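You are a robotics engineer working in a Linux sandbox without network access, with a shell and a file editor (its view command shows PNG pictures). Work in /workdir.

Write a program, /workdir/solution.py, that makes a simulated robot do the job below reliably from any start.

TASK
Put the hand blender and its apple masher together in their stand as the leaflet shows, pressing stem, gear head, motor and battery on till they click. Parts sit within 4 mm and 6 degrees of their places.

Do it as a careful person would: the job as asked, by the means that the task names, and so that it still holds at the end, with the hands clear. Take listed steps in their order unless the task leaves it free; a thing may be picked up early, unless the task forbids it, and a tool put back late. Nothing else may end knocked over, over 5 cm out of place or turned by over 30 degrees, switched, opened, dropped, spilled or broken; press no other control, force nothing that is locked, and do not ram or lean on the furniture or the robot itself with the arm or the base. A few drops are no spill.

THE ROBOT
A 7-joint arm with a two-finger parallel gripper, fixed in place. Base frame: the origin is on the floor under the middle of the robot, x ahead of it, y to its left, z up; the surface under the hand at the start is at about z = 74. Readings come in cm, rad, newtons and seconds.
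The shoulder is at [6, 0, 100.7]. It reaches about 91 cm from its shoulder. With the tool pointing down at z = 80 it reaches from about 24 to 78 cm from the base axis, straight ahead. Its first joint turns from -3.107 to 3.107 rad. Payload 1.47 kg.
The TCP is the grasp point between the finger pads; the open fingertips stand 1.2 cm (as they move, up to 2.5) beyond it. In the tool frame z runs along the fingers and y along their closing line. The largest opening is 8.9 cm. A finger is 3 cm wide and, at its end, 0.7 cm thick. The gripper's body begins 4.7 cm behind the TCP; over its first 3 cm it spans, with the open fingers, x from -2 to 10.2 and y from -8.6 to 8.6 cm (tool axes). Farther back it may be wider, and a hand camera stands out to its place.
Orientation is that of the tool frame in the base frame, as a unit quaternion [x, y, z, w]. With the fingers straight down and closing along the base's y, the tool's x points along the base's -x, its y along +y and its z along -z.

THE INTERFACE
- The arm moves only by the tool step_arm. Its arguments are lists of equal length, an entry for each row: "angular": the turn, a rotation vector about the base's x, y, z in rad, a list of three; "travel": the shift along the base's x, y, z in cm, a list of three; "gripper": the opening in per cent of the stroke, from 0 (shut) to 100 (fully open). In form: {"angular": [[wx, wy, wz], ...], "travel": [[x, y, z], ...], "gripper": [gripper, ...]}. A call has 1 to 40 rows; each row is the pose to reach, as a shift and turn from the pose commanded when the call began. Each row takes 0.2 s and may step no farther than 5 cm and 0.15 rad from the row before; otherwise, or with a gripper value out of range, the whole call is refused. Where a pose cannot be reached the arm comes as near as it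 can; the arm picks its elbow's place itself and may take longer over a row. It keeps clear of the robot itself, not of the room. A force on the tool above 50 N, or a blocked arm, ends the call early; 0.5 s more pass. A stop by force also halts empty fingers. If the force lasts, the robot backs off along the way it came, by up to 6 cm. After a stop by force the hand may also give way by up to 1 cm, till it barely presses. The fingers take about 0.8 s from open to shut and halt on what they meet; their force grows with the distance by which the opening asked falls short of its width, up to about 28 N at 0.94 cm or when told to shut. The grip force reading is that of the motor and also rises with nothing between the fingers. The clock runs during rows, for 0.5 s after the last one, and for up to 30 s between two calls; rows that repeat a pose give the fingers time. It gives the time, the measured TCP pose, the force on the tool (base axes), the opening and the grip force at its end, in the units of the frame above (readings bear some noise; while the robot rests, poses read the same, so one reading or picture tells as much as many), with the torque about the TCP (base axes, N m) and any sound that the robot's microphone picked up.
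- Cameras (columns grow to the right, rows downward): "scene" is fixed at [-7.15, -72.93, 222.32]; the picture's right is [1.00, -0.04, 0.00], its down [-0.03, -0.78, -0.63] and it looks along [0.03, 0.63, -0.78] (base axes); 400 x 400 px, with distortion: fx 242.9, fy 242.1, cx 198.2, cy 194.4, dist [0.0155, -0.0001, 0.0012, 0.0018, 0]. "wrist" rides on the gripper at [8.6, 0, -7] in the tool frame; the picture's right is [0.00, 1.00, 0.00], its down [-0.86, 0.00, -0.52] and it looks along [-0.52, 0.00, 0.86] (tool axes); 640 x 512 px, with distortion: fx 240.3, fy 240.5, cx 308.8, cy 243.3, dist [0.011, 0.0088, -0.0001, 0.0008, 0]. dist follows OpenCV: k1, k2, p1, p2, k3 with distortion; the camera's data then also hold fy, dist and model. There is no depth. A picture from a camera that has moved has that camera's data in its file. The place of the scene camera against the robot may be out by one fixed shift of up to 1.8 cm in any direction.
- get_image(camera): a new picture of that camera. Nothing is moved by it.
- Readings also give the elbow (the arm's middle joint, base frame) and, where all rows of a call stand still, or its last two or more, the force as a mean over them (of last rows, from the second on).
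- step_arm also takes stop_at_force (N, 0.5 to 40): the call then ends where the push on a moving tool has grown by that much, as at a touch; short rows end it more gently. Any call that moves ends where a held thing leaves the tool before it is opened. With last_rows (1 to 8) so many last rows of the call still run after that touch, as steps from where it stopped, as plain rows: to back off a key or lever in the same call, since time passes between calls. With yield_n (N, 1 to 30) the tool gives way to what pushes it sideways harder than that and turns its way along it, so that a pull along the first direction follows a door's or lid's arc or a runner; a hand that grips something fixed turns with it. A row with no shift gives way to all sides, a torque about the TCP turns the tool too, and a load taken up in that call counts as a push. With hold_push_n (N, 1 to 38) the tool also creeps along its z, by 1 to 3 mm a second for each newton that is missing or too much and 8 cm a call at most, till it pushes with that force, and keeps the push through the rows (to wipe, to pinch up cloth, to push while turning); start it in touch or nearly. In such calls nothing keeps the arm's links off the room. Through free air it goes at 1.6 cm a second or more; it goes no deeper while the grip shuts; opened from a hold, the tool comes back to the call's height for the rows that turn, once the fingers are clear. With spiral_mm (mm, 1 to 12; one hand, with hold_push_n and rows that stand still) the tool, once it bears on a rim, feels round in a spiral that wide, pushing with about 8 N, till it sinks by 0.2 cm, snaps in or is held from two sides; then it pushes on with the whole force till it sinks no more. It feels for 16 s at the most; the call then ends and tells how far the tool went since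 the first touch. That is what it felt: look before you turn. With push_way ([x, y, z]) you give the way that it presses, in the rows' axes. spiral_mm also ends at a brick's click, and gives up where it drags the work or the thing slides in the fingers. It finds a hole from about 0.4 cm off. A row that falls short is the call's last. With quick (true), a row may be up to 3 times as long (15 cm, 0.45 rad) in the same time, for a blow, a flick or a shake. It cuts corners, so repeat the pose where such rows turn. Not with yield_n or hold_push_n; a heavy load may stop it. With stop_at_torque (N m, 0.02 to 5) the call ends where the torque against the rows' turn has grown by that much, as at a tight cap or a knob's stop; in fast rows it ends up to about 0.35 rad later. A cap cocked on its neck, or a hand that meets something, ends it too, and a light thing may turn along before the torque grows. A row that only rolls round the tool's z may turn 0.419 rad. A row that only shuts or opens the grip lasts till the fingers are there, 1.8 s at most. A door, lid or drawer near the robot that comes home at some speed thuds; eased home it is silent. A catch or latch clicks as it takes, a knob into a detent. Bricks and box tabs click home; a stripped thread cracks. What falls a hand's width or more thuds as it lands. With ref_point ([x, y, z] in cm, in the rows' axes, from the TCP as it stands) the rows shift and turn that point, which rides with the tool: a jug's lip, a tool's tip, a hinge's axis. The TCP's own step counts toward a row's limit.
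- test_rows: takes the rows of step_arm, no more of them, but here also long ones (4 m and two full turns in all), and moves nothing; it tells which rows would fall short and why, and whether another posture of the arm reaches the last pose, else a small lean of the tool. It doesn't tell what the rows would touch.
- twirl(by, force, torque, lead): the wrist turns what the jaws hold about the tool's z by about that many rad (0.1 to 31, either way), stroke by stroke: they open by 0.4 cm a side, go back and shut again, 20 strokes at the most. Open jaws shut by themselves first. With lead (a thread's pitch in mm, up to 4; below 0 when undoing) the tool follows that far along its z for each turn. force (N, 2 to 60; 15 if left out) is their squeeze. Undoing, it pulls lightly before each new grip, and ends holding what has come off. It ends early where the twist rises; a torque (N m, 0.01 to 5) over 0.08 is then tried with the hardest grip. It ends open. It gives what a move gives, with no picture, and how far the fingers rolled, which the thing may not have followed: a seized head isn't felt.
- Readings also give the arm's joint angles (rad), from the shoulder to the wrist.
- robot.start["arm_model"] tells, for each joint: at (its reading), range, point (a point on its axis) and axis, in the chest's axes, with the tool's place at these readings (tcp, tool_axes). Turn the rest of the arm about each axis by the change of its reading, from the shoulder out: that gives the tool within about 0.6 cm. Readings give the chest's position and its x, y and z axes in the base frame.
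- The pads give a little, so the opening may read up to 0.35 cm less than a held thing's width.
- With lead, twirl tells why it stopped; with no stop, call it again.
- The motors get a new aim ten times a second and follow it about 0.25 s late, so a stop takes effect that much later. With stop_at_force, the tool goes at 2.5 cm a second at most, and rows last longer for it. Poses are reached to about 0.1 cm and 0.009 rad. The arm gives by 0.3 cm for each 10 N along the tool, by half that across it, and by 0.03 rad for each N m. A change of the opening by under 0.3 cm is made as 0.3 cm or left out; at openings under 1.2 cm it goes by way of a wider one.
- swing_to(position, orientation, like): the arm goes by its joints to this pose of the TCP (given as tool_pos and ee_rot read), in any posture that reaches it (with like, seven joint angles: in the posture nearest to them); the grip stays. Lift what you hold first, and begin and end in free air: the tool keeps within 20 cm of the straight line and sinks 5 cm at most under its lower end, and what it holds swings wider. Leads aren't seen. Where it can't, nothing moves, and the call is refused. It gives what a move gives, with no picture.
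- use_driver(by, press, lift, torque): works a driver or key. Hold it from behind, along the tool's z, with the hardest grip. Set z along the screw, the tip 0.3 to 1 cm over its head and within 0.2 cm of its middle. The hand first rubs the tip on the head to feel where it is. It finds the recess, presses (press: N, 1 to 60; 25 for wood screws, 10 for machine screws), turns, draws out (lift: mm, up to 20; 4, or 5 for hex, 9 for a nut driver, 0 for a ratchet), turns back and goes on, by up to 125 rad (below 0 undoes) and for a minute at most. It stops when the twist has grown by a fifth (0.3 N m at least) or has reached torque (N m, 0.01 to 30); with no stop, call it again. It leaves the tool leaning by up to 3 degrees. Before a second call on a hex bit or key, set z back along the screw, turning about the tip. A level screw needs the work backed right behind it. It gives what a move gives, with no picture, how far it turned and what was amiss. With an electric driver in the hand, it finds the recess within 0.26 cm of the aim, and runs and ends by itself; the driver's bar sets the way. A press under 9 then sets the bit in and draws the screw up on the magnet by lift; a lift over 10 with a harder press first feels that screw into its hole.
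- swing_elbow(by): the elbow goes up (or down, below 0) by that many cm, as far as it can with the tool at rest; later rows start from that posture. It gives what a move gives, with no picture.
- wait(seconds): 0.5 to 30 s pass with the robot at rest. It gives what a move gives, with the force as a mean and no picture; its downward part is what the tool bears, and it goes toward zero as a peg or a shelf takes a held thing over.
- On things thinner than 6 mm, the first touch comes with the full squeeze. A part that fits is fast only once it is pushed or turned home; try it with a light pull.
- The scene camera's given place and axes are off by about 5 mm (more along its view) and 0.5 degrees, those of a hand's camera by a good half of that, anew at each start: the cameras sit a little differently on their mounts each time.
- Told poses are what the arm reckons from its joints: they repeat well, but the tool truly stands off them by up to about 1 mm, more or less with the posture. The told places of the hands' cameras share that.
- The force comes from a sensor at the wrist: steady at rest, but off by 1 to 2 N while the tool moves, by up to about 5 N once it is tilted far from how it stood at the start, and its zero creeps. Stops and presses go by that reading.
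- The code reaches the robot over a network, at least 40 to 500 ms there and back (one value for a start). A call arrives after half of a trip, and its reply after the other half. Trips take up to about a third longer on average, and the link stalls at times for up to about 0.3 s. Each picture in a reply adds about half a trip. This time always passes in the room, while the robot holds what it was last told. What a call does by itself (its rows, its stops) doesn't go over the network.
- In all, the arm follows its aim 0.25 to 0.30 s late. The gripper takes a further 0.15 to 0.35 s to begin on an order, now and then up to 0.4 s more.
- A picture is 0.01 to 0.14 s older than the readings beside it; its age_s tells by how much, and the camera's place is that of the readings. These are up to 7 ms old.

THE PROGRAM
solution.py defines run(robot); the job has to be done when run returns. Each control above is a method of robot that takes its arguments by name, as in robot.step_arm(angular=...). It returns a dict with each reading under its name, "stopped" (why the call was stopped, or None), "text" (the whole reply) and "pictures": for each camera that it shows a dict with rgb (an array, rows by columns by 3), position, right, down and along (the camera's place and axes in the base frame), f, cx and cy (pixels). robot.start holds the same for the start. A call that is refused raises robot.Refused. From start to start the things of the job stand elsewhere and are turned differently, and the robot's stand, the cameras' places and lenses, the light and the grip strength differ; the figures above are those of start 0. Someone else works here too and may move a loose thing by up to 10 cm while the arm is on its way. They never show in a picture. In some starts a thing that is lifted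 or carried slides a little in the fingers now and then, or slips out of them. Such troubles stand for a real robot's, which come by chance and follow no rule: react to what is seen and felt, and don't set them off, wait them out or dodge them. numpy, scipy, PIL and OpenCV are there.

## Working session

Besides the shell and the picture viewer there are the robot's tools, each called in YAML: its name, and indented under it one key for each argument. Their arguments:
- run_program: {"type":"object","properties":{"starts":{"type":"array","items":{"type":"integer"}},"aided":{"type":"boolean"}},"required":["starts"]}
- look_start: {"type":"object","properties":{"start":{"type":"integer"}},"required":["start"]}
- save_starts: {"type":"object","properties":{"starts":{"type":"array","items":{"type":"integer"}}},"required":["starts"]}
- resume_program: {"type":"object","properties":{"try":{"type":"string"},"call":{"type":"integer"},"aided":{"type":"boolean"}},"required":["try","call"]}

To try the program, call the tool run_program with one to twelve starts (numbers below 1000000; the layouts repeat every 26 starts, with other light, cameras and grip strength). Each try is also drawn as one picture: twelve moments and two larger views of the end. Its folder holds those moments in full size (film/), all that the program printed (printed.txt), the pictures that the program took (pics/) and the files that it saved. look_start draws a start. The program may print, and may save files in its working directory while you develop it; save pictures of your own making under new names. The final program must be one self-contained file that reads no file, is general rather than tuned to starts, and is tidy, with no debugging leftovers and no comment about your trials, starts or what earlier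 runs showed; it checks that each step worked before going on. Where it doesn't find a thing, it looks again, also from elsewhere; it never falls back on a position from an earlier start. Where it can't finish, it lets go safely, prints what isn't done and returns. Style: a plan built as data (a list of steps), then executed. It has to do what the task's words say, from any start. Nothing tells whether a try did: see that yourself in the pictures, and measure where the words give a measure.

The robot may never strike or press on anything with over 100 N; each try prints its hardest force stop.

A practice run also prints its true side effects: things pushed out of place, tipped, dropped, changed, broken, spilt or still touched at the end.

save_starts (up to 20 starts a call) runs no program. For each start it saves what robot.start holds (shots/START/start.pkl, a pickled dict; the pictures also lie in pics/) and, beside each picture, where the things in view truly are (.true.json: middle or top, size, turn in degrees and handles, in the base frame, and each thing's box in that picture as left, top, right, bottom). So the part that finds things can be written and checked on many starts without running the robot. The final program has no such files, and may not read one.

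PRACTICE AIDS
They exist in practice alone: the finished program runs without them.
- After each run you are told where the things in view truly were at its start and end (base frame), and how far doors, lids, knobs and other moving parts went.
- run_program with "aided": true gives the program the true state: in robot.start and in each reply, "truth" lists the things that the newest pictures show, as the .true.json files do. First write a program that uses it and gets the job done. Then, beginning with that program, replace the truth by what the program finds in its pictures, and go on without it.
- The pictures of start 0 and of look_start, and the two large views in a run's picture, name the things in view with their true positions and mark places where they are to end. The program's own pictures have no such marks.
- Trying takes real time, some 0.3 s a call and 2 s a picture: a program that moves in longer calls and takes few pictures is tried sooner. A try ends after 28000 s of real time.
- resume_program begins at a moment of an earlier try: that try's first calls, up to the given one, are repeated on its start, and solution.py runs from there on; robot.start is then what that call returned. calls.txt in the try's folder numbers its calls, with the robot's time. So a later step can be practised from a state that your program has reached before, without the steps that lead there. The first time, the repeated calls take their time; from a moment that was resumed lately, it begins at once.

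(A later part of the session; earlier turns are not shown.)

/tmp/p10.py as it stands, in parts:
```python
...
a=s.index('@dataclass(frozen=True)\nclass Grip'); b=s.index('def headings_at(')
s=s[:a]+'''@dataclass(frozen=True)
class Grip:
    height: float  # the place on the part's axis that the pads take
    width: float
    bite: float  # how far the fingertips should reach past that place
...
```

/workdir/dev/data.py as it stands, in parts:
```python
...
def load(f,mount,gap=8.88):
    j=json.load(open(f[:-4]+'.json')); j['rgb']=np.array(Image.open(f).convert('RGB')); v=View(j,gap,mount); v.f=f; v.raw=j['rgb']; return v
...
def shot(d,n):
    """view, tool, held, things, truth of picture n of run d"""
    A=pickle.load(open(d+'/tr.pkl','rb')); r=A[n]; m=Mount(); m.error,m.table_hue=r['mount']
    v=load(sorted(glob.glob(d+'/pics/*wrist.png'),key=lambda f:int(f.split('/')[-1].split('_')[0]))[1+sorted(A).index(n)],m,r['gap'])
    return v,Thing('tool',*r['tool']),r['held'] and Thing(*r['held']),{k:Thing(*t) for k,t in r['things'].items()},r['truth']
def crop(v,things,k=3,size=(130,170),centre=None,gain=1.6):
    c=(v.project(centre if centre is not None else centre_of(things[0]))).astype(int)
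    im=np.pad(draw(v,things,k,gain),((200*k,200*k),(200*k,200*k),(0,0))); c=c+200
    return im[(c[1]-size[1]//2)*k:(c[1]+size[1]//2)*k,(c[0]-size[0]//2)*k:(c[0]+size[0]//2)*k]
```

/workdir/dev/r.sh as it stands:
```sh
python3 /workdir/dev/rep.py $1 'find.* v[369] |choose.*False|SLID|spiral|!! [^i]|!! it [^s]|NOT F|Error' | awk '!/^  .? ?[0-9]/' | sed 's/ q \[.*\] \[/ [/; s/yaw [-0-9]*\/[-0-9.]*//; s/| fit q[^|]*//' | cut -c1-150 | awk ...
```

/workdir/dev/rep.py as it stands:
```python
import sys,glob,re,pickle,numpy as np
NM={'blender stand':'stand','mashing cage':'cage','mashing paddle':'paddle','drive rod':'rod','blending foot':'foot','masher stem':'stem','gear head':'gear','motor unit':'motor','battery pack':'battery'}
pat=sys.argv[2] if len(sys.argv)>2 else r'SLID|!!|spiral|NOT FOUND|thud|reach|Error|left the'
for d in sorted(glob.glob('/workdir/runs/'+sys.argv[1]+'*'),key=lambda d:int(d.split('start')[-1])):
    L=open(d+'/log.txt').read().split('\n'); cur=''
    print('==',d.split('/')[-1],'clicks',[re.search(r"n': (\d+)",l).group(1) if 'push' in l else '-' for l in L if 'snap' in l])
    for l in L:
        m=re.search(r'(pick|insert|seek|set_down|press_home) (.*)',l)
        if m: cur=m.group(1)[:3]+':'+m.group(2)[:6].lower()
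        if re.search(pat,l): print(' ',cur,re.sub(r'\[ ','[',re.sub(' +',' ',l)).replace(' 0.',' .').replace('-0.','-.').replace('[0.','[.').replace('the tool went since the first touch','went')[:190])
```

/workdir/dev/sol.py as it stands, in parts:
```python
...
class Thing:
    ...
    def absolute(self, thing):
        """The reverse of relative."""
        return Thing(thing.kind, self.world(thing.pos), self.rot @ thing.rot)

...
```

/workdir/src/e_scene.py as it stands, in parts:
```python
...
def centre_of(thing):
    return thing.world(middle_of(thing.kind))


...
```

run_program:
  starts: [20,21,22,23]
  aided: true

```text
start 20: the program ran to its end; ended at 1492 s after 596 calls; force stops 0; side effects: none; picture: runs/017_start20/film.png
truly, at the start (base frame, cm): blender stand middle [65.2, -0.4, 75.9], turned -90.0 degrees; mashing cage middle [49.7, -8.2, 75.8], turned 84.0 degrees; mashing paddle middle [42.5, 3.5, 75.7], turned 132.0 degrees; drive rod middle [53.1, 7.2, 78.7], turned 91.0 degrees; blending foot middle [71.7, 28.2, 81.0], turned -172.0 degrees; drive rod middle [53.2, 1.2, 78.7], turned 91.0 degrees; masher stem middle [70.9, -23.1, 79.6], turned 179.0 degrees; gear head middle [68.5, 19.5, 76.6], turned -13.0 degrees; motor unit middle [51.5, 21.9, 80.0], turned -158.0 degrees; battery pack middle [40.4, -15.9, 76.3], turned 56.0 degrees; rod holder middle [53.2, 4.2, 75.6], turned -89.0 degrees
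truly, at the end (base frame, cm): blender stand middle [65.2, -0.4, 75.9], turned -90.0 degrees; mashing cage middle [65.4, 4.8, 77.2], turned 102.0 degrees; blending foot middle [65.2, -6.2, 82.4], turned -154.0 degrees; drive rod middle [52.5, -17.6, 74.6], turned -18.0 degrees; masher stem middle [65.4, 4.8, 84.1], turned 9.0 degrees; gear head middle [65.4, 4.8, 90.7], turned -61.0 degrees; motor unit middle [51.5, 21.9, 80.0], turned -158.0 degrees; battery pack middle [40.4, -15.9, 76.3], turned 56.0 degrees
cage: it slipped out of the fingers
stem: it slipped out of the fingers
stem: it has moved
stem: it has moved
first rod: it slipped out of the fingers
first rod: the fingers touched something on their way down
first rod: the fingers touched something on their way down
gear head: it slipped out of the fingers
foot: it does not go in
second rod: it slipped out of the fingers
second rod: the foot is not where it was
second rod: the foot is not where it was
second rod: the foot is not where it was
second rod: the foot is not where it was
second rod: the foot is not where it was
second rod: the foot is not where it was
second rod: the foot is not where it was
second rod: the foot is not where it was
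second rod: the foot is not where it was
second rod: the foot is not where it was
second rod: the foot is not where it was
second rod: the foot is not where it was
second rod: the foot is not where it was
second rod: the foot is not where it was
second rod: the foot is not where it was
second rod: the foot is not where it was
second rod: the foot is not where it was
second rod: the foot is not where it was
second rod: the foot is not where it was
second rod: the foot is not where it was
second rod: the foot is not where it was
second rod: the foot is not where it was
second rod: the foot is not where it was
second rod: the foot is not where it was
second rod: the foot is not where it was
The second rod could not be put in its place.
Not done: second rod onto foot, motor onto foot, battery onto motor
calls 596 t 1491.6

start 21: the program ran to its end; ended at 750 s after 321 calls; force stops 0; side effects: none; picture: runs/017_start21/film.png
truly, at the start (base frame, cm): blender stand middle [51.8, -10.3, 75.9], turned -97.0 degrees; mashing cage middle [39.6, -30.1, 75.8], turned 170.0 degrees; mashing paddle middle [38.4, -4.2, 75.7], turned 92.0 degrees; drive rod middle [40.2, -11.5, 78.7], turned 60.0 degrees; blending foot middle [61.0, 13.0, 81.0], turned -79.0 degrees; drive rod middle [37.1, -16.6, 78.7], turned 60.0 degrees; masher stem middle [61.9, -29.2, 79.6], turned -11.0 degrees; gear head middle [65.1, -2.9, 76.6], turned -171.0 degrees; motor unit middle [52.1, 17.8, 80.0], turned -45.0 degrees; battery pack middle [64.3, -14.9, 76.3], turned 136.0 degrees; rod holder middle [38.6, -14.1, 75.6], turned -120.0 degrees; leaflet middle [81.3, -14.2, 87.3], turned -92.0 degrees; screw band middle [45.5, 28.3, 75.0], turned 90.0 degrees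; screw band middle [54.2, 28.9, 75.0], turned 90.0 degrees; screw band middle [36.8, 28.9, 75.0], turned 90.0 degrees
truly, at the end (base frame, cm): blender stand middle [51.8, -10.3, 75.9], turned -97.0 degrees; mashing cage middle [52.5, -5.2, 77.2], turned -143.0 degrees; drive rod middle [71.3, -6.4, 74.6], turned -1.0 degrees; blending foot middle [61.0, 13.0, 81.0], turned -79.0 degrees; drive rod middle [37.1, -16.6, 78.7], turned 60.0 degrees; masher stem middle [52.5, -5.2, 84.1], turned -88.0 degrees; gear head middle [65.1, -2.9, 76.6], turned -171.0 degrees; motor unit middle [52.1, 17.8, 80.0], turned -45.0 degrees; battery pack middle [64.3, -14.9, 76.3], turned 136.0 degrees; rod holder middle [38.6, -14.1, 75.6], turned -120.0 degrees
cage: it slipped out of the fingers
paddle: it slipped out of the fingers
stem: it slipped out of the fingers
first rod: it slipped out of the fingers
first rod: the hand cannot get at it
first rod: the hand cannot get at it
first rod: the hand cannot get at it
first rod: the hand cannot get at it
first rod: the hand cannot get at it
first rod: the hand cannot get at it
first rod: the hand cannot get at it
first rod: the hand cannot get at it
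first rod: the hand cannot get at it
first rod: the hand cannot get at it
first rod: the hand cannot get at it
first rod: the hand cannot get at it
first rod: the hand cannot get at it
The first rod could not be put in its place.
Not done: first rod onto stem, gear head onto stem, foot onto stand, second rod onto foot, motor onto foot, battery onto motor
calls 321 t 749.9

start 22: the program ran to its end; ended at 659 s after 283 calls; force stops 0; side effects: none; picture: runs/017_start22/film.png
truly, at the start (base frame, cm): blender stand middle [48.1, -0.1, 75.9], turned -8.0 degrees; mashing cage middle [62.4, -33.5, 75.8], turned 138.0 degrees; mashing paddle middle [58.4, 15.1, 75.7], turned 84.0 degrees; drive rod middle [32.3, -6.7, 78.7], turned 89.0 degrees; blending foot middle [47.2, 17.6, 81.0], turned -178.0 degrees; drive rod middle [32.3, -12.7, 78.7], turned 89.0 degrees; masher stem middle [50.6, -22.9, 79.6], turned 4.0 degrees; gear head middle [38.1, 14.0, 76.6], turned -146.0 degrees; motor unit middle [30.8, 0.8, 80.0], turned 59.0 degrees; battery pack middle [38.6, -25.1, 76.3], turned 84.0 degrees; screw band middle [49.2, 33.9, 75.0], turned 90.0 degrees; screw band middle [40.5, 33.3, 75.0], turned 90.0 degrees; screw band middle [57.9, 33.3, 75.0], turned 90.0 degrees; screw band middle [31.8, 33.9, 75.0], turned 90.0 degrees; glass lid middle [49.7, 43.3, 75.4], turned 90.0 degrees; glass lid middle [41.9, 43.3, 75.4], turned 90.0 degrees
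truly, at the end (base frame, cm): blender stand middle [48.1, -0.1, 75.9], turned -8.0 degrees; mashing cage middle [43.1, 0.6, 77.2], turned 154.0 degrees; mashing paddle middle [47.0, 30.4, 75.9], turned 68.0 degrees; drive rod middle [32.3, -6.7, 78.7], turned 89.0 degrees; blending foot middle [47.2, 17.6, 81.0], turned -178.0 degrees; drive rod middle [32.3, -12.7, 78.7], turned 89.0 degrees; masher stem middle [50.6, -22.9, 79.6], turned 4.0 degrees; gear head middle [38.1, 14.0, 76.6], turned -146.0 degrees; motor unit middle [30.8, 0.8, 80.0], turned 59.0 degrees; battery pack middle [38.6, -25.1, 76.3], turned 84.0 degrees; screw band middle [31.8, 33.9, 75.0], turned 90.0 degrees; screw band middle [40.4, 33.5, 75.0], turned 89.0 degrees
cage: it slipped out of the fingers
paddle: it slipped out of the fingers
paddle: the fingers touched something on their way down
paddle: the hand cannot get at it
paddle: the hand cannot get at it
paddle: the hand cannot get at it
The paddle could not be put in its place.
Not done: paddle onto cage, stem onto cage, first rod onto stem, gear head onto stem, foot onto stand, second rod onto foot, motor onto foot, battery onto motor
calls 283 t 659.0

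start 23: the program ran to its end; ended at 1019 s after 417 calls; force stops 0; side effects: none; picture: runs/017_start23/film.png
truly, at the start (base frame, cm): blender stand middle [63.7, -13.2, 75.9], turned -94.0 degrees; mashing cage middle [51.1, -36.0, 75.8], turned -72.0 degrees; mashing paddle middle [75.8, -10.7, 75.7], turned 6.0 degrees; drive rod middle [48.9, -12.1, 78.7], turned 71.0 degrees; blending foot middle [68.5, 11.7, 81.0], turned 28.0 degrees; drive rod middle [46.9, -17.8, 78.7], turned 71.0 degrees; masher stem middle [80.0, -36.3, 79.6], turned -132.0 degrees; gear head middle [50.6, -2.0, 76.6], turned 154.0 degrees; motor unit middle [58.9, 5.7, 80.0], turned 163.0 degrees; battery pack middle [49.0, -26.3, 76.3], turned -107.0 degrees; rod holder middle [47.9, -14.9, 75.6], turned -109.0 degrees
truly, at the end (base frame, cm): blender stand middle [63.7, -13.2, 75.9], turned -94.0 degrees; mashing cage middle [64.1, -8.0, 77.2], turned -87.0 degrees; drive rod middle [48.3, 11.7, 74.5], turned 15.0 degrees; blending foot middle [68.7, 12.2, 81.0], turned 25.0 degrees; drive rod middle [46.9, -17.8, 78.7], turned 71.0 degrees; masher stem middle [64.1, -8.0, 84.1], turned 5.0 degrees; gear head middle [50.6, -2.0, 76.6], turned 154.0 degrees; motor unit middle [58.9, 5.7, 80.0], turned 163.0 degrees; battery pack middle [49.0, -26.3, 76.3], turned -107.0 degrees; screw band middle [46.7, 29.0, 75.0], turned 90.0 degrees
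cage: it slipped out of the fingers
stem: it slipped out of the fingers
first rod: it slipped out of the fingers
first rod: the stem is not where it was
first rod: the stem is not where it was
first rod: the stem is not where it was
first rod: the stem is not where it was
first rod: the stem is not where it was
first rod: the stem is not where it was
first rod: the stem is not where it was
first rod: the stem is not where it was
first rod: the stem is not where it was
first rod: the stem is not where it was
first rod: the stem is not where it was
first rod: the stem is not where it was
first rod: the stem is not where it was
first rod: the stem is not where it was
first rod: the stem is not where it was
first rod: the stem is not where it was
first rod: the stem is not where it was
first rod: the stem is not where it was
first rod: the stem is not where it was
The first rod could not be put in its place.
Not done: first rod onto stem, gear head onto stem, foot onto stand, second rod onto foot, motor onto foot, battery onto motor
calls 417 t 1019.0
```

```bash
cd /workdir && sh dev/r.sh 017
```

```text
== 017_start20 clicks ['28', '18']
  see:cage  36 85.7 find cage v3 q .79 [66.68 13.36 74.94] ax [-. .21 .98] err [.08 .03 .94] tilt 11.9/12 [4.1s]
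  see:stem  82 178.2 find stem v3 q .84 [58.94 -3.76 78.11] ax [-.97 -.06 -.24] err [-. -.09 .01] tilt 104.1/103 [3.7s]
  see:stem  88 196.2 find stem v3 q .83 [58.95 -3.76 78.13] ax [-.97 -.05 -.24] err [-.01 -.07 .07] tilt 103.8/103 [4.1s]
  pic:stem  88 196.2 choose_grasp [58.32 -3.79 78.36 3.2 -20. ] h .8 o 8.9 seat False [.7s]
  see:stem 107 238.7 find stem v3 q .82 [50.5 -22.98 78.09] ax [.35 .91 -.24] err [.08 .01 .04] tilt 103.7/103 [2.4s]
  see:stem 113 252.9 find stem v3 q .79 [50.48 -22.98 78.07] ax [.35 .91 -.23] err [.07 .02 .04] tilt 103.4/103 [2.8s]
  pic:stem 115 261.4 choose_grasp [54.09 -13.54 77.17 -110.9 40. ] h 9.3 o 5.8 seat False [.7s]
  pic:stem 138 311.0 !! it has moved
  pic:stem 140 313.8 !! it has moved
  see:first  173 372.7 find first rod v3 q .76 [56.01 2.27 74.64] ax [.11 -.99 .03] err [.1 -. .15] tilt 88.5/87 [3.9s]
  see:first  179 389.2 find first rod v3 q .72 [55.99 2.28 74.43] ax [.11 -.99 .05] err [.08 .01 .05] tilt 87.0/87 [3.3s]
  pic:first  185 406.7 !! the fingers touched something on their way down
  see:first  191 418.9 find first rod v3 q .77 [56. 2.26 74.69] ax [.12 -.99 .02] err [.11 -.01 .16] tilt 89.1/87 [2.2s]
  see:first  197 432.6 find first rod v3 q .78 [56.02 2.27 74.47] ax [.11 -.99 .05] err [.1 . .08] tilt 87.3/87 [3.9s]
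  pic:first  203 446.5 !! the fingers touched something on their way down
  see:gear h 245 531.2 find gear head v3 q .73 [59.66 20.63 76.09] ax [-.99 .12 .07] err [-.04 -.03 .07] tilt 86.2/90 [2.5s]
  see:gear h 251 546.3 find gear head v3 q .76 [59.64 20.67 76.3 ] ax [-.99 .13 -.03] err [-.07 .01 . ] tilt 92.0/90 [2.6s]
  pic:gear h 251 546.3 choose_grasp [56.59 21.06 76.93 -7.21 -10. ] h 3.2 o 6.3 seat False [.7s]
  see:gear h 270 588.6 find gear head v3 q .79 [49.31 -12.94 76.15] ax [.22 .98 .04] err [.1 .02 .04] tilt 88.0/90 [2.0s]
  see:gear h 276 602.6 find gear head v3 q .77 [49.27 -12.94 76.18] ax [.22 .97 .03] err [.08 .02 .05] tilt 88.6/90 [2.7s]
  pic:gear h 276 602.6 choose_grasp [50.13 -9.18 77.4 -102.99 30. ] h 3.2 o 6.3 seat False [2.5s]
  see:gear h 295 644.0 find gear head v3 q .76 [51.11 -11.85 74. ] ax [. . 1.] err [.11 -.05 . ] tilt .0/0 [2.3s]
  ins:foot 324 717.8 . step_ {'hold_push_n': 8, 'spiral_mm': 3} [65.68, -5.98, 90.11] F [-1.4, 2.8, 6.0] gap 3.96 {'went': [.08, .04, -.07]}
  ins:foot 327 722.1 !! it does not go in
  see:second 351 760.8 find second rod v3 q .80 [51.68 -10.53 74.6 ] ax [.43 -.9 .03] err [.14 -.01 .13] tilt 88.3/87 [2.3s]
  see:second 357 776.2 find second rod v3 q .77 [51.67 -10.54 74.5 ] ax [.43 -.9 .05] err [.13 -.01 .1 ] tilt 87.4/87 [2.8s]
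  ins:second 366 803.7 find stand v1 NOT FOUND 
  see:stand 372 818.0 find stand v3 q .60 [65.31 -.39 74. ] ax [-. -. 1.] err [.11 .01 -. ] tilt .0/0  [.9s]
  see:stand 372 818.0 !! the foot is not where it was
  ins:second 375 830.3 find stand v1 NOT FOUND 
  see:stand 381 844.7 find stand v3 q .59 [65.31 -.38 74. ] ax [-. -. 1.] err [.11 .02 -. ] tilt .0/0  [.8s]
  see:stand 381 844.7 !! the foot is not where it was
  ins:second 384 856.9 find stand v1 NOT FOUND 
  see:stand 390 871.8 find stand v3 q .59 [65.31 -.39 74. ] ax [-. -. 1.] err [.11 .01 -. ] tilt .0/0  [1.1s]
  see:stand 390 871.8 !! the foot is not where it was
  ins:second 393 884.5 find stand v1 NOT FOUND 
  see:stand 399 899.3 find stand v3 q .59 [65.33 -.39 74. ] ax [-. -. 1.] err [.13 .01 -. ] tilt .0/0  [1.2s]
  see:stand 399 899.3 !! the foot is not where it was
  ins:second 555 1375.7 check_hold SLID q .56 [-8.15 -.02 2.25] 87.5 | err [.03 .04 -.08] tilt .5/1 
== 017_start21 clicks ['28']
  see:cage  36 87.1 find cage v3 q .80 [54.66 3.46 74.87] ax [.03 .2 .98] err [.01 .12 .87] tilt 11.5/12 [3.9s]
  ins:cage  49 122.1 . step_ {'hold_push_n': 8, 'spiral_mm': 3} [52.5, -5.22, 78.86] F [-.5, -.7, .8] gap 8.0 row 10: it sank and bears again, or is h
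  see:paddle  68 159.8 find paddle v3 q .74 [43.36 -6.96 74. ] ax [. . 1.] err [-.01 .07 . ] tilt .0/0  [3.7s]
  see:stem 100 225.4 find stem v3 q .83 [51.98 -16.74 80.39] ax [-.7 .68 -.2 ] err [-.03 .07 .02] tilt 101.8/101 [3.1s]
  see:stem 106 242.2 find stem v3 q .83 [51.97 -16.74 80.25] ax [-.7 .68 -.19] err [-.05 .08 -.05] tilt 101.1/101 [3.0s]
  pic:stem 106 242.2 choose_grasp [45.43 -10.37 80.11 135.76 . ] h 9.3 o 5.8 seat False [.5s]
  see:stem 125 283.7 find stem v3 q .82 [39.73 -30.49 74. ] ax [. . 1.] err [.03 .11 . ] tilt .0/0 [3.2s]
  see:first  158 347.9 find first rod v3 q .77 [71.49 -10.6 74.68] ax [-.01 1. .01] err [.15 .1 .11] tilt 89.6/87 [4.1s]
  see:first  164 365.9 find first rod v3 q .68 [71.44 -10.61 74.49] ax [-. 1. .04] err [.12 .09 .09] tilt 87.4/87 [3.7s]
  pic:first  164 365.9 !! the hand cannot get at it
  see:first  170 382.0 find first rod v3 q .76 [71.42 -10.63 74.8 ] ax [-. 1. -.] err [.1 .07 .19] tilt 90.1/87 [3.3s]
  see:first  176 397.4 find first rod v3 q .70 [71.4 -10.62 74.43] ax [. 1. .05] err [.1 .07 .03] tilt 87.3/87 [2.9s]
  pic:first  176 397.4 !! the hand cannot get at it
  pic:first  188 426.7 !! the hand cannot get at it
  pic:first  200 457.1 !! the hand cannot get at it
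== 017_start22 clicks []
  see:cage  36 87.0 find cage v3 q .78 [60.24 -30.32 74. ] ax [. . 1.] err [.14 -.12 . ] tilt .0/0 [4.0s]
  see:paddle  66 153.6 find paddle v3 q .62 [43.28 7.23 76.22] ax [.1 .91 -.41] err [.75 -.03 .32] tilt 114.3/115  [3.7s]
  see:paddle  72 169.9 find paddle v3 q .70 [43.31 7.26 76.28] ax [.09 .9 -.43] err [.77 -.01 .36] tilt 115.3/115  [3.2s]
  pic:paddle  72 169.9 choose_grasp [43.56 9.69 77.05 -95.86 -10. ] h 3.1 o 3.8 seat False q [.28 -.25 -.12 2.46 -.04 .93 1.86] 
  see:paddle  91 214.1 find paddle v3 q .66 [36.77 26.76 76.13] ax [.59 -.7 -.41] err [-.33 -.63 .24] tilt 114.1/115  [3.7s]
  see:paddle  97 229.7 find paddle v3 q .70 [36.79 26.79 76.26] ax [.57 -.7 -.44] err [-.35 -.59 .32] tilt 115.8/115  [3.5s]
  pic:paddle  97 229.7 choose_grasp [38.55 24.63 76.79 129.25 . ] h 3.1 o 3.8 seat False [1.3s]
  pic:paddle 122 281.3 choose_grasp [43.52 28.52 76.9 130.4 10. ] h 3.1 o 3.8 seat False [.6s]
  pic:paddle 149 348.9 choose_grasp [43.96 29.05 77. 128.69 . ] h 3.1 o 3.8 seat False [.9s]
  pic:paddle 174 400.9 choose_grasp [44.93 29.05 76.84 127.51 . ] h 3.1 o 3.8 seat False [1.1s]
  pic:paddle 199 453.5 choose_grasp [45.85 29.22 76.79 127.47 . ] h 3.1 o 3.8 seat False [.9s]
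  pic:paddle 226 513.2 choose_grasp [45.21 30.11 77.91 162.01 -30. ] h 2.7 o 3.8 seat False q [.66 -.19 .01 2.09 .01 1.24 -2.19] 
  pic:paddle 232 523.4 !! the fingers touched something on their way down
  pic:paddle 244 552.2 !! the hand cannot get at it
  pic:paddle 256 583.5 !! the hand cannot get at it
  pic:paddle 270 624.0 !! the hand cannot get at it
== 017_start23 clicks ['28']
  see:cage  38 96.1 find cage v3 q .76 [66.08 2.35 74. ] ax [. . 1.] err [-.02 .05 . ] tilt .0/0 [4.2s]
  see:stem  82 190.2 find stem v3 q .79 [64.06 .58 78.07] ax [-.09 .97 -.24] err [-.07 .12 -.09] tilt 103.7/103 [4.0s]
  see:stem  88 207.2 find stem v3 q .77 [64.04 .58 78.03] ax [-.09 .97 -.22] err [-.08 .14 -.05] tilt 103.0/103 [4.0s]
  pic:stem  88 207.2 choose_grasp [63.98 1.21 78.67 -84.69 -10. ] h .8 o 8.9 seat False [.8s]
  set:stem  98 235.7 check_hold SLID q .19 [.44 . .66] -112.9 | err [.05 -.29 -.04] tilt 103.1/103 
  see:stem 109 256.8 find stem v3 q .84 [54.26 23.39 78.05] ax [.32 -.92 -.23] err [-. .03 -.08] tilt 103.4/103 [2.3s]
  see:stem 115 271.2 find stem v3 q .81 [54.26 23.42 78.11] ax [.32 -.92 -.24] err [-.01 .06 -.04] tilt 103.6/103 [2.7s]
  pic:stem 115 271.2 choose_grasp [57.23 14.88 77.57 109.16 . ] h 9.3 o 5.8 seat False [1.8s]
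  pic:stem 140 327.4 choose_grasp [52.72 17.12 77.33 114.59 30. ] h 9.3 o 5.8 seat False [.8s]
  see:first  192 438.1 find first rod v3 q .72 [77.5 -4.76 74.72] ax [-.96 .22 .17] err [-.03 . .14] tilt 80.3/77 [3.4s]
  see:first  198 456.1 find first rod v3 q .70 [77.41 -4.62 74.35] ax [-.95 .2 .23] err [-.09 .06 .03] tilt 76.9/77 [2.2s]
  pic:first  198 456.1 choose_grasp [73.12 -3.7 77.45 -12.09 . ] h 4.5 o 2.7 seat False q [-.04 .91 -.05 .92 .04 1.32 .15] 
  see:first  217 497.5 find first rod v3 q .76 [55.4 22.16 74.52] ax [.31 -.95 .03] err [.02 .07 .04] tilt 88.3/87 [2.1s]
  see:first  223 511.8 find first rod v3 q .75 [55.32 22.14 74.36] ax [.31 -.95 .05] err [-.02 .06 -.02] tilt 87.1/87 [2.3s]
  pic:first  223 511.8 choose_grasp [57.79 14.7 76.85 108.36 . ] h 7.85 o 3.4 seat False [.5s]
  ins:first  259 596.2 find stand v1 NOT FOUND 
  see:stand 265 611.1 find stand v3 q .64 [63.73 -13.11 73.94] ax [. -. 1.] err [.03 .09 -.06] tilt .0/0  [.8s]
  see:stand 265 611.1 !! the stem is not where it was
  ins:first  267 617.3 find stand v1 NOT FOUND 
  see:stand 273 632.2 find stand v3 q .65 [63.73 -13.11 74. ] ax [-. -. 1.] err [.03 .09 -. ] tilt .0/0  [.8s]
  see:stand 273 632.2 !! the stem is not where it was
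  ins:first  275 638.1 find stand v1 NOT FOUND 
  see:stand 281 652.8 find stand v3 q .64 [63.7 -13.09 74. ] ax [. -. 1.] err [-. .11 . ] tilt .0/0  [.7s]
  see:stand 281 652.8 !! the stem is not where it was
  ins:first  283 658.8 find stand v1 NOT FOUND 
  see:stand 289 673.7 find stand v3 q .65 [63.74 -13.11 74. ] ax [. -. 1.] err [.04 .09 -. ] tilt .0/0  [.7s]
  see:stand 289 673.7 !! the stem is not where it was
```

```bash
cd /workdir && sed -n '/insert FOOT/,/pick SECOND/p' runs/017_start20/log.txt | cut -c1-170 | head -22;  sed -n '/insert FOOT/,/pick SECOND/p' runs/016_start19/log.txt | cut -c1-170 | head -9; grep -h "stand v1" runs/01[3-7]*/log.txt | grep -v "NOT\|find" | awk '{print $7}' | sort | uniq -c | tr '\n' ' ' | tr -s ' '
```

```text
317  687.1 insert FOOT
319  693.6   check_hold  q 0.66 [-3.01  0.   12.05] 14.8 | fit q 0.72 d [ 0.03  0.06 -0.05] 14.7 | err [-0.02 -0.03  0.02] tilt 0.3/0 
319  693.6   refit stand v1 q 0.53 [65.61 -0.08 74.01] d [-0.05  0.12  0.  ] err [0.41 0.32 0.01] tilt 0.0/0 yaw -89/-90.0 
319  693.6    refit stand v1 q 0.53 [65.61 -0.08 74.01] d [-0.05  0.12  0.  ] err [0.41 0.32 0.01] tilt 0.0/0 yaw -89/-90.0 
319  693.6   find stand v1 q 0.53 [65.61 -0.08 74.01] ax [-0. -0.  1.] err [0.41 0.32 0.01] tilt 0.0/0 yaw -89/-90.0 
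321  696.4   check_hold  q 0.69 [-3.01  0.   12.05] 14.8 | fit q 0.74 d [-0.01  0.04 -0.05] 14.9 | err [-0.01  0.04 -0.05] tilt 0.2/0 
321  696.4  line_up [65.6  -6.01 91.07 61.32 14.78] rel 0.0 q [-0.26  0.42  0.09  1.68  0.26  0.97 -1.39] [1.0s]
322  698.4  . step_ {'stop_at_force': 4.0} [65.6, -6.01, 90.15] F [-0.3, 0.2, 0.1] gap 4.0 row 6: the force on the tool changed by as much a 
323  701.0  . step_ {'hold_push_n': 8} [65.62, -6.02, 90.15] F [-3.0, 0.8, 6.3] gap 4.0  
324  717.8  . step_ {'hold_push_n': 8, 'spiral_mm': 3} [65.68, -5.98, 90.11] F [-1.4, 2.8, 6.0] gap 3.96  {'the tool went since the first touch': [0.08, 0.04, -0.07]}
325  720.3  . step_ {'hold_push_n': 8} [65.67, -6.01, 90.1] F [-1.6, 2.2, 7.3] gap 3.96  
327  722.1  !! it does not go in
327  722.1 insert FOOT
329  724.2   check_hold  q 0.52 [-3.01  0.   12.05] 14.8 | fit q 0.73 d [ 0.11  0.04 -0.07] 14.2 | err [-0.03  0.01 -0.  ] tilt 0.3/1 
329  724.2   refit stand v1 q 0.52 [65.54 -0.05 74.01] d [-0.07  0.03  0.  ] err [0.34 0.35 0.01] tilt 0.0/0 yaw -89/-90.0 
329  724.2    refit stand v1 q 0.52 [65.54 -0.05 74.01] d [-0.07  0.03  0.  ] err [0.34 0.35 0.01] tilt 0.0/0 yaw -89/-90.0 
329  724.2   find stand v1 q 0.76 [65.3  -0.45 74.  ] ax [0. 0. 1.] err [ 0.1  -0.05 -0.  ] tilt 0.0/0 yaw -91/-90.0 
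331  727.0   check_hold  q 0.49 [-3.01  0.   12.05] 14.8 | fit q 0.78 d [ 0.17  0.05 -0.11] 14.1 | err [-0.01 -0.07 -0.1 ] tilt 0.2/1 
331  727.0  line_up [65.21 -6.4  90.92 62.43 14.78] rel 0.0 q [-0.27  0.41  0.1   1.7   0.25  0.96 -1.41] [1.0s]
332  729.9  . step_ {'stop_at_force': 4.0} [65.16, -6.37, 87.75] F [-0.9, 0.9, 2.0] gap 3.96  
335  732.9  refit foot v1 q 0.69 [65.27 -6.21 75.4 ] d [ 0.04  0.06 -0.  ] err [ 0.07 -0.01 -0.  ] tilt 0.0/0 
335  732.9 pick SECOND ROD
119  286.4 insert FOOT
121  292.0   check_hold  q 0.60 [-0.01 -0.   12.49] 0.0 | fit q 0.77 d [-0.08  0.05  0.08] 0.3 | err [ 0.16 -0.03  0.12] tilt 0.3/1 
121  292.0   refit stand v1 q 0.47 [50.09  7.34 73.98] d [-0.13  0.1   0.  ] err [ 0.39  0.04 -0.02] tilt 0.0/0 yaw -82/-82.0 
121  292.0    refit stand v1 q 0.47 [50.09  7.34 73.98] d [-0.13  0.1   0.  ] err [ 0.39  0.04 -0.02] tilt 0.0/0 yaw -82/-82.0 
121  292.0   find stand v1 q 0.47 [50.09  7.34 73.98] ax [-0.  0.  1.] err [ 0.39  0.04 -0.02] tilt 0.0/0 yaw -82/-82.0 
123  296.0   check_hold  q 0.59 [-0.01 -0.   12.49] 0.0 | fit q 0.71 d [-0.11  0.05  0.06] 0.4 | err [ 0.15 -0.04  0.14] tilt 0.2/0 
123  296.0  line_up [ 50.94   1.54  91.13 -31.4    0.05] rel 0.0 q [ 0.19  0.   -0.15  2.21  0.    0.93  0.58] [1.7s]
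124  298.7  . step_ {'stop_at_force': 4.0} [50.89, 1.64, 90.23] F [-0.2, 0.3, -1.6] gap 3.95 row 5: the force on the tool changed by as much a 
125  301.5  . step_ {'hold_push_n': 8} [50.91, 1.6, 90.22] F [-2.7, -0.6, 6.5] gap 3.95  
 88 0.00 2 0.35 2 0.43 2 0.44 4 0.47 2 0.48 2 0.49 6 0.51 2 0.52 2 0.53 2 0.57 1 0.59 3 0.60 2 0.61 3 0.64 1 0.65 1 0.66 4 0.67 4 0.68 3 0.69 5 0.70 4 0.71 2 0.72 3 0.73 3 0.74 1 0.75 1 0.76 2 0.78 2 0.81 
```

```bash
cd /workdir && awk '$1>=97 && $1<=122' runs/017_start22/log.txt | grep -v "refit paddle v3" | cut -c1-170 | head -22; cat > /tmp/v1.py <<'EOF'
exec(open('/workdir/dev/data.py').read())
d='runs/017_start22'; A=pickle.load(open(d+'/tr.pkl','rb')); K=[k for k in sorted(A) if 99<k<=112]; ims=[]
for n in K:
    v,tool,h,T,tr=shot(d,n); t=tool.absolute(h) if h else T.get('paddle'); print(n,tool.pos,tool.rot[:,2])
    ims.append(crop(v,[t] if t else [],2,(200,200),centre=centre_of(t) if t else np.array([43,29,75.]),gain=1.3))
Image.fromarray(np.hstack(ims)).save('/tmp/a.png')
EOF
python3 /tmp/v1.py
```

```text
 97  229.7  find paddle v3 q 0.70 [36.79 26.79 76.26] ax [ 0.57 -0.7  -0.44] err [-0.35 -0.59  0.32] tilt 115.8/115 yaw -51/53.0 [3.5s]
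 97  229.7 pick PADDLE
 97  229.7  choose_grasp [ 38.55  24.63  76.79 129.25   0.  ] h 3.1 o 3.8 seat False q [ 0.34 -0.14  0.4   2.35  0.07  0.92 -1.57] [1.3s]
 99  236.9  refit paddle v1 q 0.68 [36.79 26.8  76.26] d [ 0.  0. -0.] err [-0.34 -0.59  0.32] tilt 115.8/115 yaw -51/53.0 
101  239.9  refit paddle v1 q 0.75 [36.83 26.75 76.26] d [ 0.04 -0.05 -0.  ] err [-0.3  -0.63  0.32] tilt 115.8/115 yaw -51/53.0 
101  239.9  refit paddle v2 q 0.75 [36.81 26.77 76.26] d [ 0.02 -0.02  0.  ] err [-0.32 -0.61  0.32] tilt 115.8/115 yaw -51/53.0 
102  243.4  . step_ {'stop_at_force': 4.0} [38.57, 24.66, 76.87] F [0.1, -0.2, 0.4] gap 3.77  
103  245.0  set_fingers 0.0 -> 1.73 F [0.1, -0.2, 0.0] 
103  245.0 set_down paddle
105  246.7  check_hold  q 0.45 [ 2.75 -0.    0.62] -115.6 | fit q 0.58 d [-0.02  0.03 -0.05] -115.6 | err [-0.31 -0.63  0.36] tilt 115.5/116 yaw -51/53.0 
107  248.9  check_hold  q 0.40 [ 2.75 -0.    0.62] -115.6 | fit q 0.55 d [-0.02  0.03 -0.07] -115.6 | err [-0.31 -0.64  0.36] tilt 111.0/111 yaw -51/51.0 
108  250.9  . step_ {'stop_at_force': 4.0} [43.0, 28.67, 78.59] F [0.0, -0.1, -0.3] gap 1.67 row 5: the force on the tool changed by as much a 
110  254.1 seek paddle
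116  266.3  find paddle v3 q 0.43 [43.62 28.42 74.82] ax [-0.51  0.59  0.63] err [-0.25 -0.78  0.28] tilt 51.2/135 yaw -76/54.0 [3.2s]
122  281.3  find paddle v3 q 0.64 [41.85 30.48 76.99] ax [ 0.46 -0.54 -0.7 ] err [-0.36 -0.64  0.2 ] tilt 134.7/135 yaw -64/54.0 [4.7s]
122  281.3 pick PADDLE
122  281.3  choose_grasp [ 43.52  28.52  76.9  130.4   10.  ] h 3.1 o 3.8 seat False q [-0.01  0.11  0.76  2.14 -0.09  0.92 -1.48] [0.6s]
101 [38.56 24.68 82.7 ] [-0.003  0.004 -1.   ]
105 [38.56 24.63 78.82] [-0.001 -0.002 -1.   ]
107 [42.98 28.6  79.01] [ 0.053 -0.061 -0.997]
112 [42.28 29.58 95.  ] [-0.114  0.067 -0.991]
```

View /tmp/a.png

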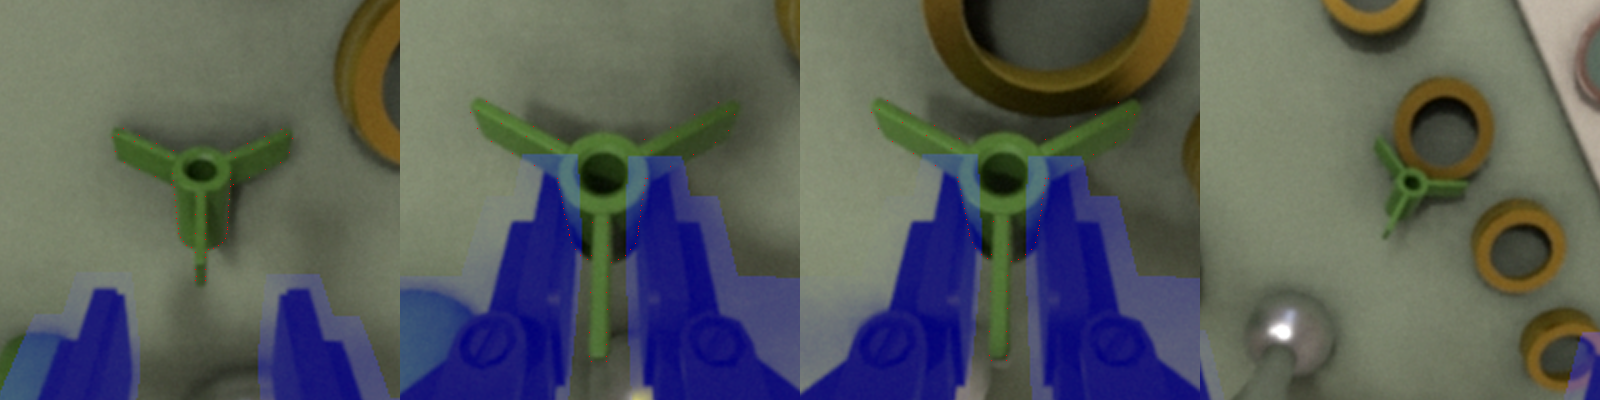

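```bash
cd /workdir && awk '$1>=179 && $1<=232' runs/017_start20/log.txt | grep -v "refit first rod v3\|find\|seek" | cut -c1-165 | sed 's/  */ /g' | head -40; awk '$1>=223 && $1<=260' runs/017_start23/log.txt | grep "choose\|step_\|check_h" | cut -c1-165 | sed 's/  */ /g'
```

```text
179 389.2 pick FIRST ROD
179 389.2 choose_grasp [ 56.89 -5.51 76.68 -83.39 0. ] h 7.85 o 3.4 seat True q [-0.72 0.23 0.78 2.01 -0.19 0.98 -1.52] 
181 399.7 refit first rod v1 q 0.73 [56.05 2.24 74.43] d [ 0.06 -0.04 0. ] err [ 0.1 -0.03 0.05] tilt 87.0/87 
183 402.8 refit first rod v1 q 0.73 [55.98 2.29 74.43] d [-0.07 0.05 -0. ] err [0.05 0.02 0.05] tilt 87.0/87 
183 402.8 refit first rod v2 q 0.72 [56. 2.26 74.43] d [-0.04 0.03 0. ] err [ 0.07 -0. 0.05] tilt 87.0/87 
184 405.5 . step_ {'stop_at_force': 4.0} [56.91, -5.47, 77.18] F [-0.1, 0.4, 0.2] gap 3.44 row 8: the force on the tool changed by as much a 
185 406.7 !! the fingers touched something on their way down
197 432.6 pick FIRST ROD
197 432.6 choose_grasp [ 56.9 -5.52 76.69 -83.55 0. ] h 7.85 o 3.4 seat True q [-0.18 0.24 0.08 2.02 -0.03 0.88 1.37] 
199 439.4 refit first rod v1 q 0.77 [56.03 2.25 74.47] d [ 0.01 -0.02 0. ] err [ 0.11 -0.02 0.08] tilt 87.3/87 
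201 442.5 refit first rod v1 q 0.70 [56.02 2.36 74.47] d [-0. 0.11 -0. ] err [0.1 0.09 0.08] tilt 87.3/87 
201 442.5 refit first rod v2 q 0.71 [56.03 2.3 74.48] d [-0. 0.05 0. ] err [0.1 0.03 0.08] tilt 87.3/87 
202 445.3 . step_ {'stop_at_force': 4.0} [56.92, -5.49, 77.19] F [-0.6, -0.2, 0.3] gap 3.32 row 8: the force on the tool changed by as much a 
203 446.5 !! the fingers touched something on their way down
215 472.3 pick FIRST ROD
215 472.3 choose_grasp [ 56.94 -5.86 76.89 -83.46 -10. ] h 7.85 o 3.4 seat True q [ 0.1 0.25 -0.21 2.01 0.07 0.89 1.31] 
217 477.1 refit first rod v1 q 0.71 [56.01 2.24 74.44] d [ 0. -0.05 0. ] err [ 0.09 -0.03 0.05] tilt 87.2/87 
219 480.1 refit first rod v1 q 0.69 [55.97 2.34 74.44] d [-0.04 0.1 -0. ] err [0.04 0.07 0.05] tilt 87.2/87 
219 480.1 refit first rod v2 q 0.73 [55.99 2.27 74.44] d [-0.02 0.03 0. ] err [0.06 0. 0.06] tilt 87.2/87 
220 482.8 . step_ {'stop_at_force': 4.0} [57.01, -5.88, 77.17] F [0.1, 0.1, 0.3] gap 3.32 row 7: the force on the tool changed by as much a 
221 484.4 set_fingers 0.0 -> 1.36 F [-0.2, 0.3, 0.6] 
221 484.4 insert FIRST ROD
223 489.4 check_hold q 0.61 [-7.61 0. 4.12] 77.1 | fit q 0.68 d [0.01 0.07 0.04] 76.9 | err [0.05 0.12 0.11] tilt 0.2/0 
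223 489.4 refit stem v1 q 0.50 [65.39 4.89 78.41] d [ 0.01 0.01 -0. ] err [ 0.09 -0.01 0.01] tilt 0.0/0 
225 492.0 check_hold q 0.45 [-7.61 0. 4.12] 77.1 | fit q 0.59 d [0.02 0.09 0.06] 77.1 | err [0.04 0.2 0.15] tilt 0.3/1 
225 492.0 line_up [ 64.86 7.05 98.88 -75.1 77.08] rel 1.2 q [ 0.75 0.66 -0.3 1.52 -1.09 1.55 2.15] [0.8s]
226 496.6 . step_ {'stop_at_force': 4.0} [64.77, 7.21, 92.06] F [-0.6, -0.6, 0.0] gap 1.36 
229 499.5 refit first rod v1 q 0.70 [65.33 4.88 82.56] d [ 0. -0.08 -0. ] err [0.03 0.08 0.06] tilt 0.0/0 
229 499.5 pick GEAR HEAD
229 499.5 choose_grasp [ 68.56 19.49 77.99 -80.7 0. ] h 3.2 o 6.3 seat True q [ 0.75 0.67 -0.3 1.53 -1.09 1.55 2.17] 
231 504.1 refit gear head v1 q 0.58 [68.66 19.92 74.04] d [0.09 0.44 0. ] err [-0.04 0.02 0.04] tilt 0.0/0 
223 511.8 choose_grasp [ 57.79 14.7 76.85 108.36 0. ] h 7.85 o 3.4 seat False q [-0.26 0.43 0.74 1.87 -0.35 0.97 -1.24] [0.5s]
228 522.8 . step_ {'stop_at_force': 4.0} [57.77, 14.63, 76.83] F [0.7, -0.4, 0.2] gap 3.33 
231 526.5 check_hold q 0.61 [ 7.88 -0. 2.49] -87.0 | fit q 0.66 d [ 0.04 0. -0.05] -87.1 | err [-0.03 0.04 0.01] tilt 87.1/87 
233 529.1 check_hold q 0.49 [ 7.88 -0. 2.49] -87.0 | fit q 0.55 d [ 0.03 -0.04 -0.03] -87.0 | err [-0.02 0.1 0.01] tilt 86.4/87 
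234 532.3 . step_ {'stop_at_force': 4.0} [52.83, 18.0, 76.8] F [0.3, -0.5, 1.4] gap 1.36 row 11: the force on the tool changed by as much 
250 571.9 choose_grasp [ 52.81 18.03 76.83 -65.55 0. ] h 7.85 o 3.4 seat True q [ 0.48 -0.2 0.02 2.06 0.01 1.28 -1.5 ] 
255 585.0 . step_ {'stop_at_force': 4.0} [52.78, 18.0, 76.77] F [0.7, 0.0, 0.4] gap 3.36 
259 596.2 check_hold q 0.44 [-7.85 -0. 2.35] 87.7 | fit q 0.53 d [0.02 0.05 0.09] 87.5 | err [-0.06 -0.07 -0.13] tilt 0.2/0 
```

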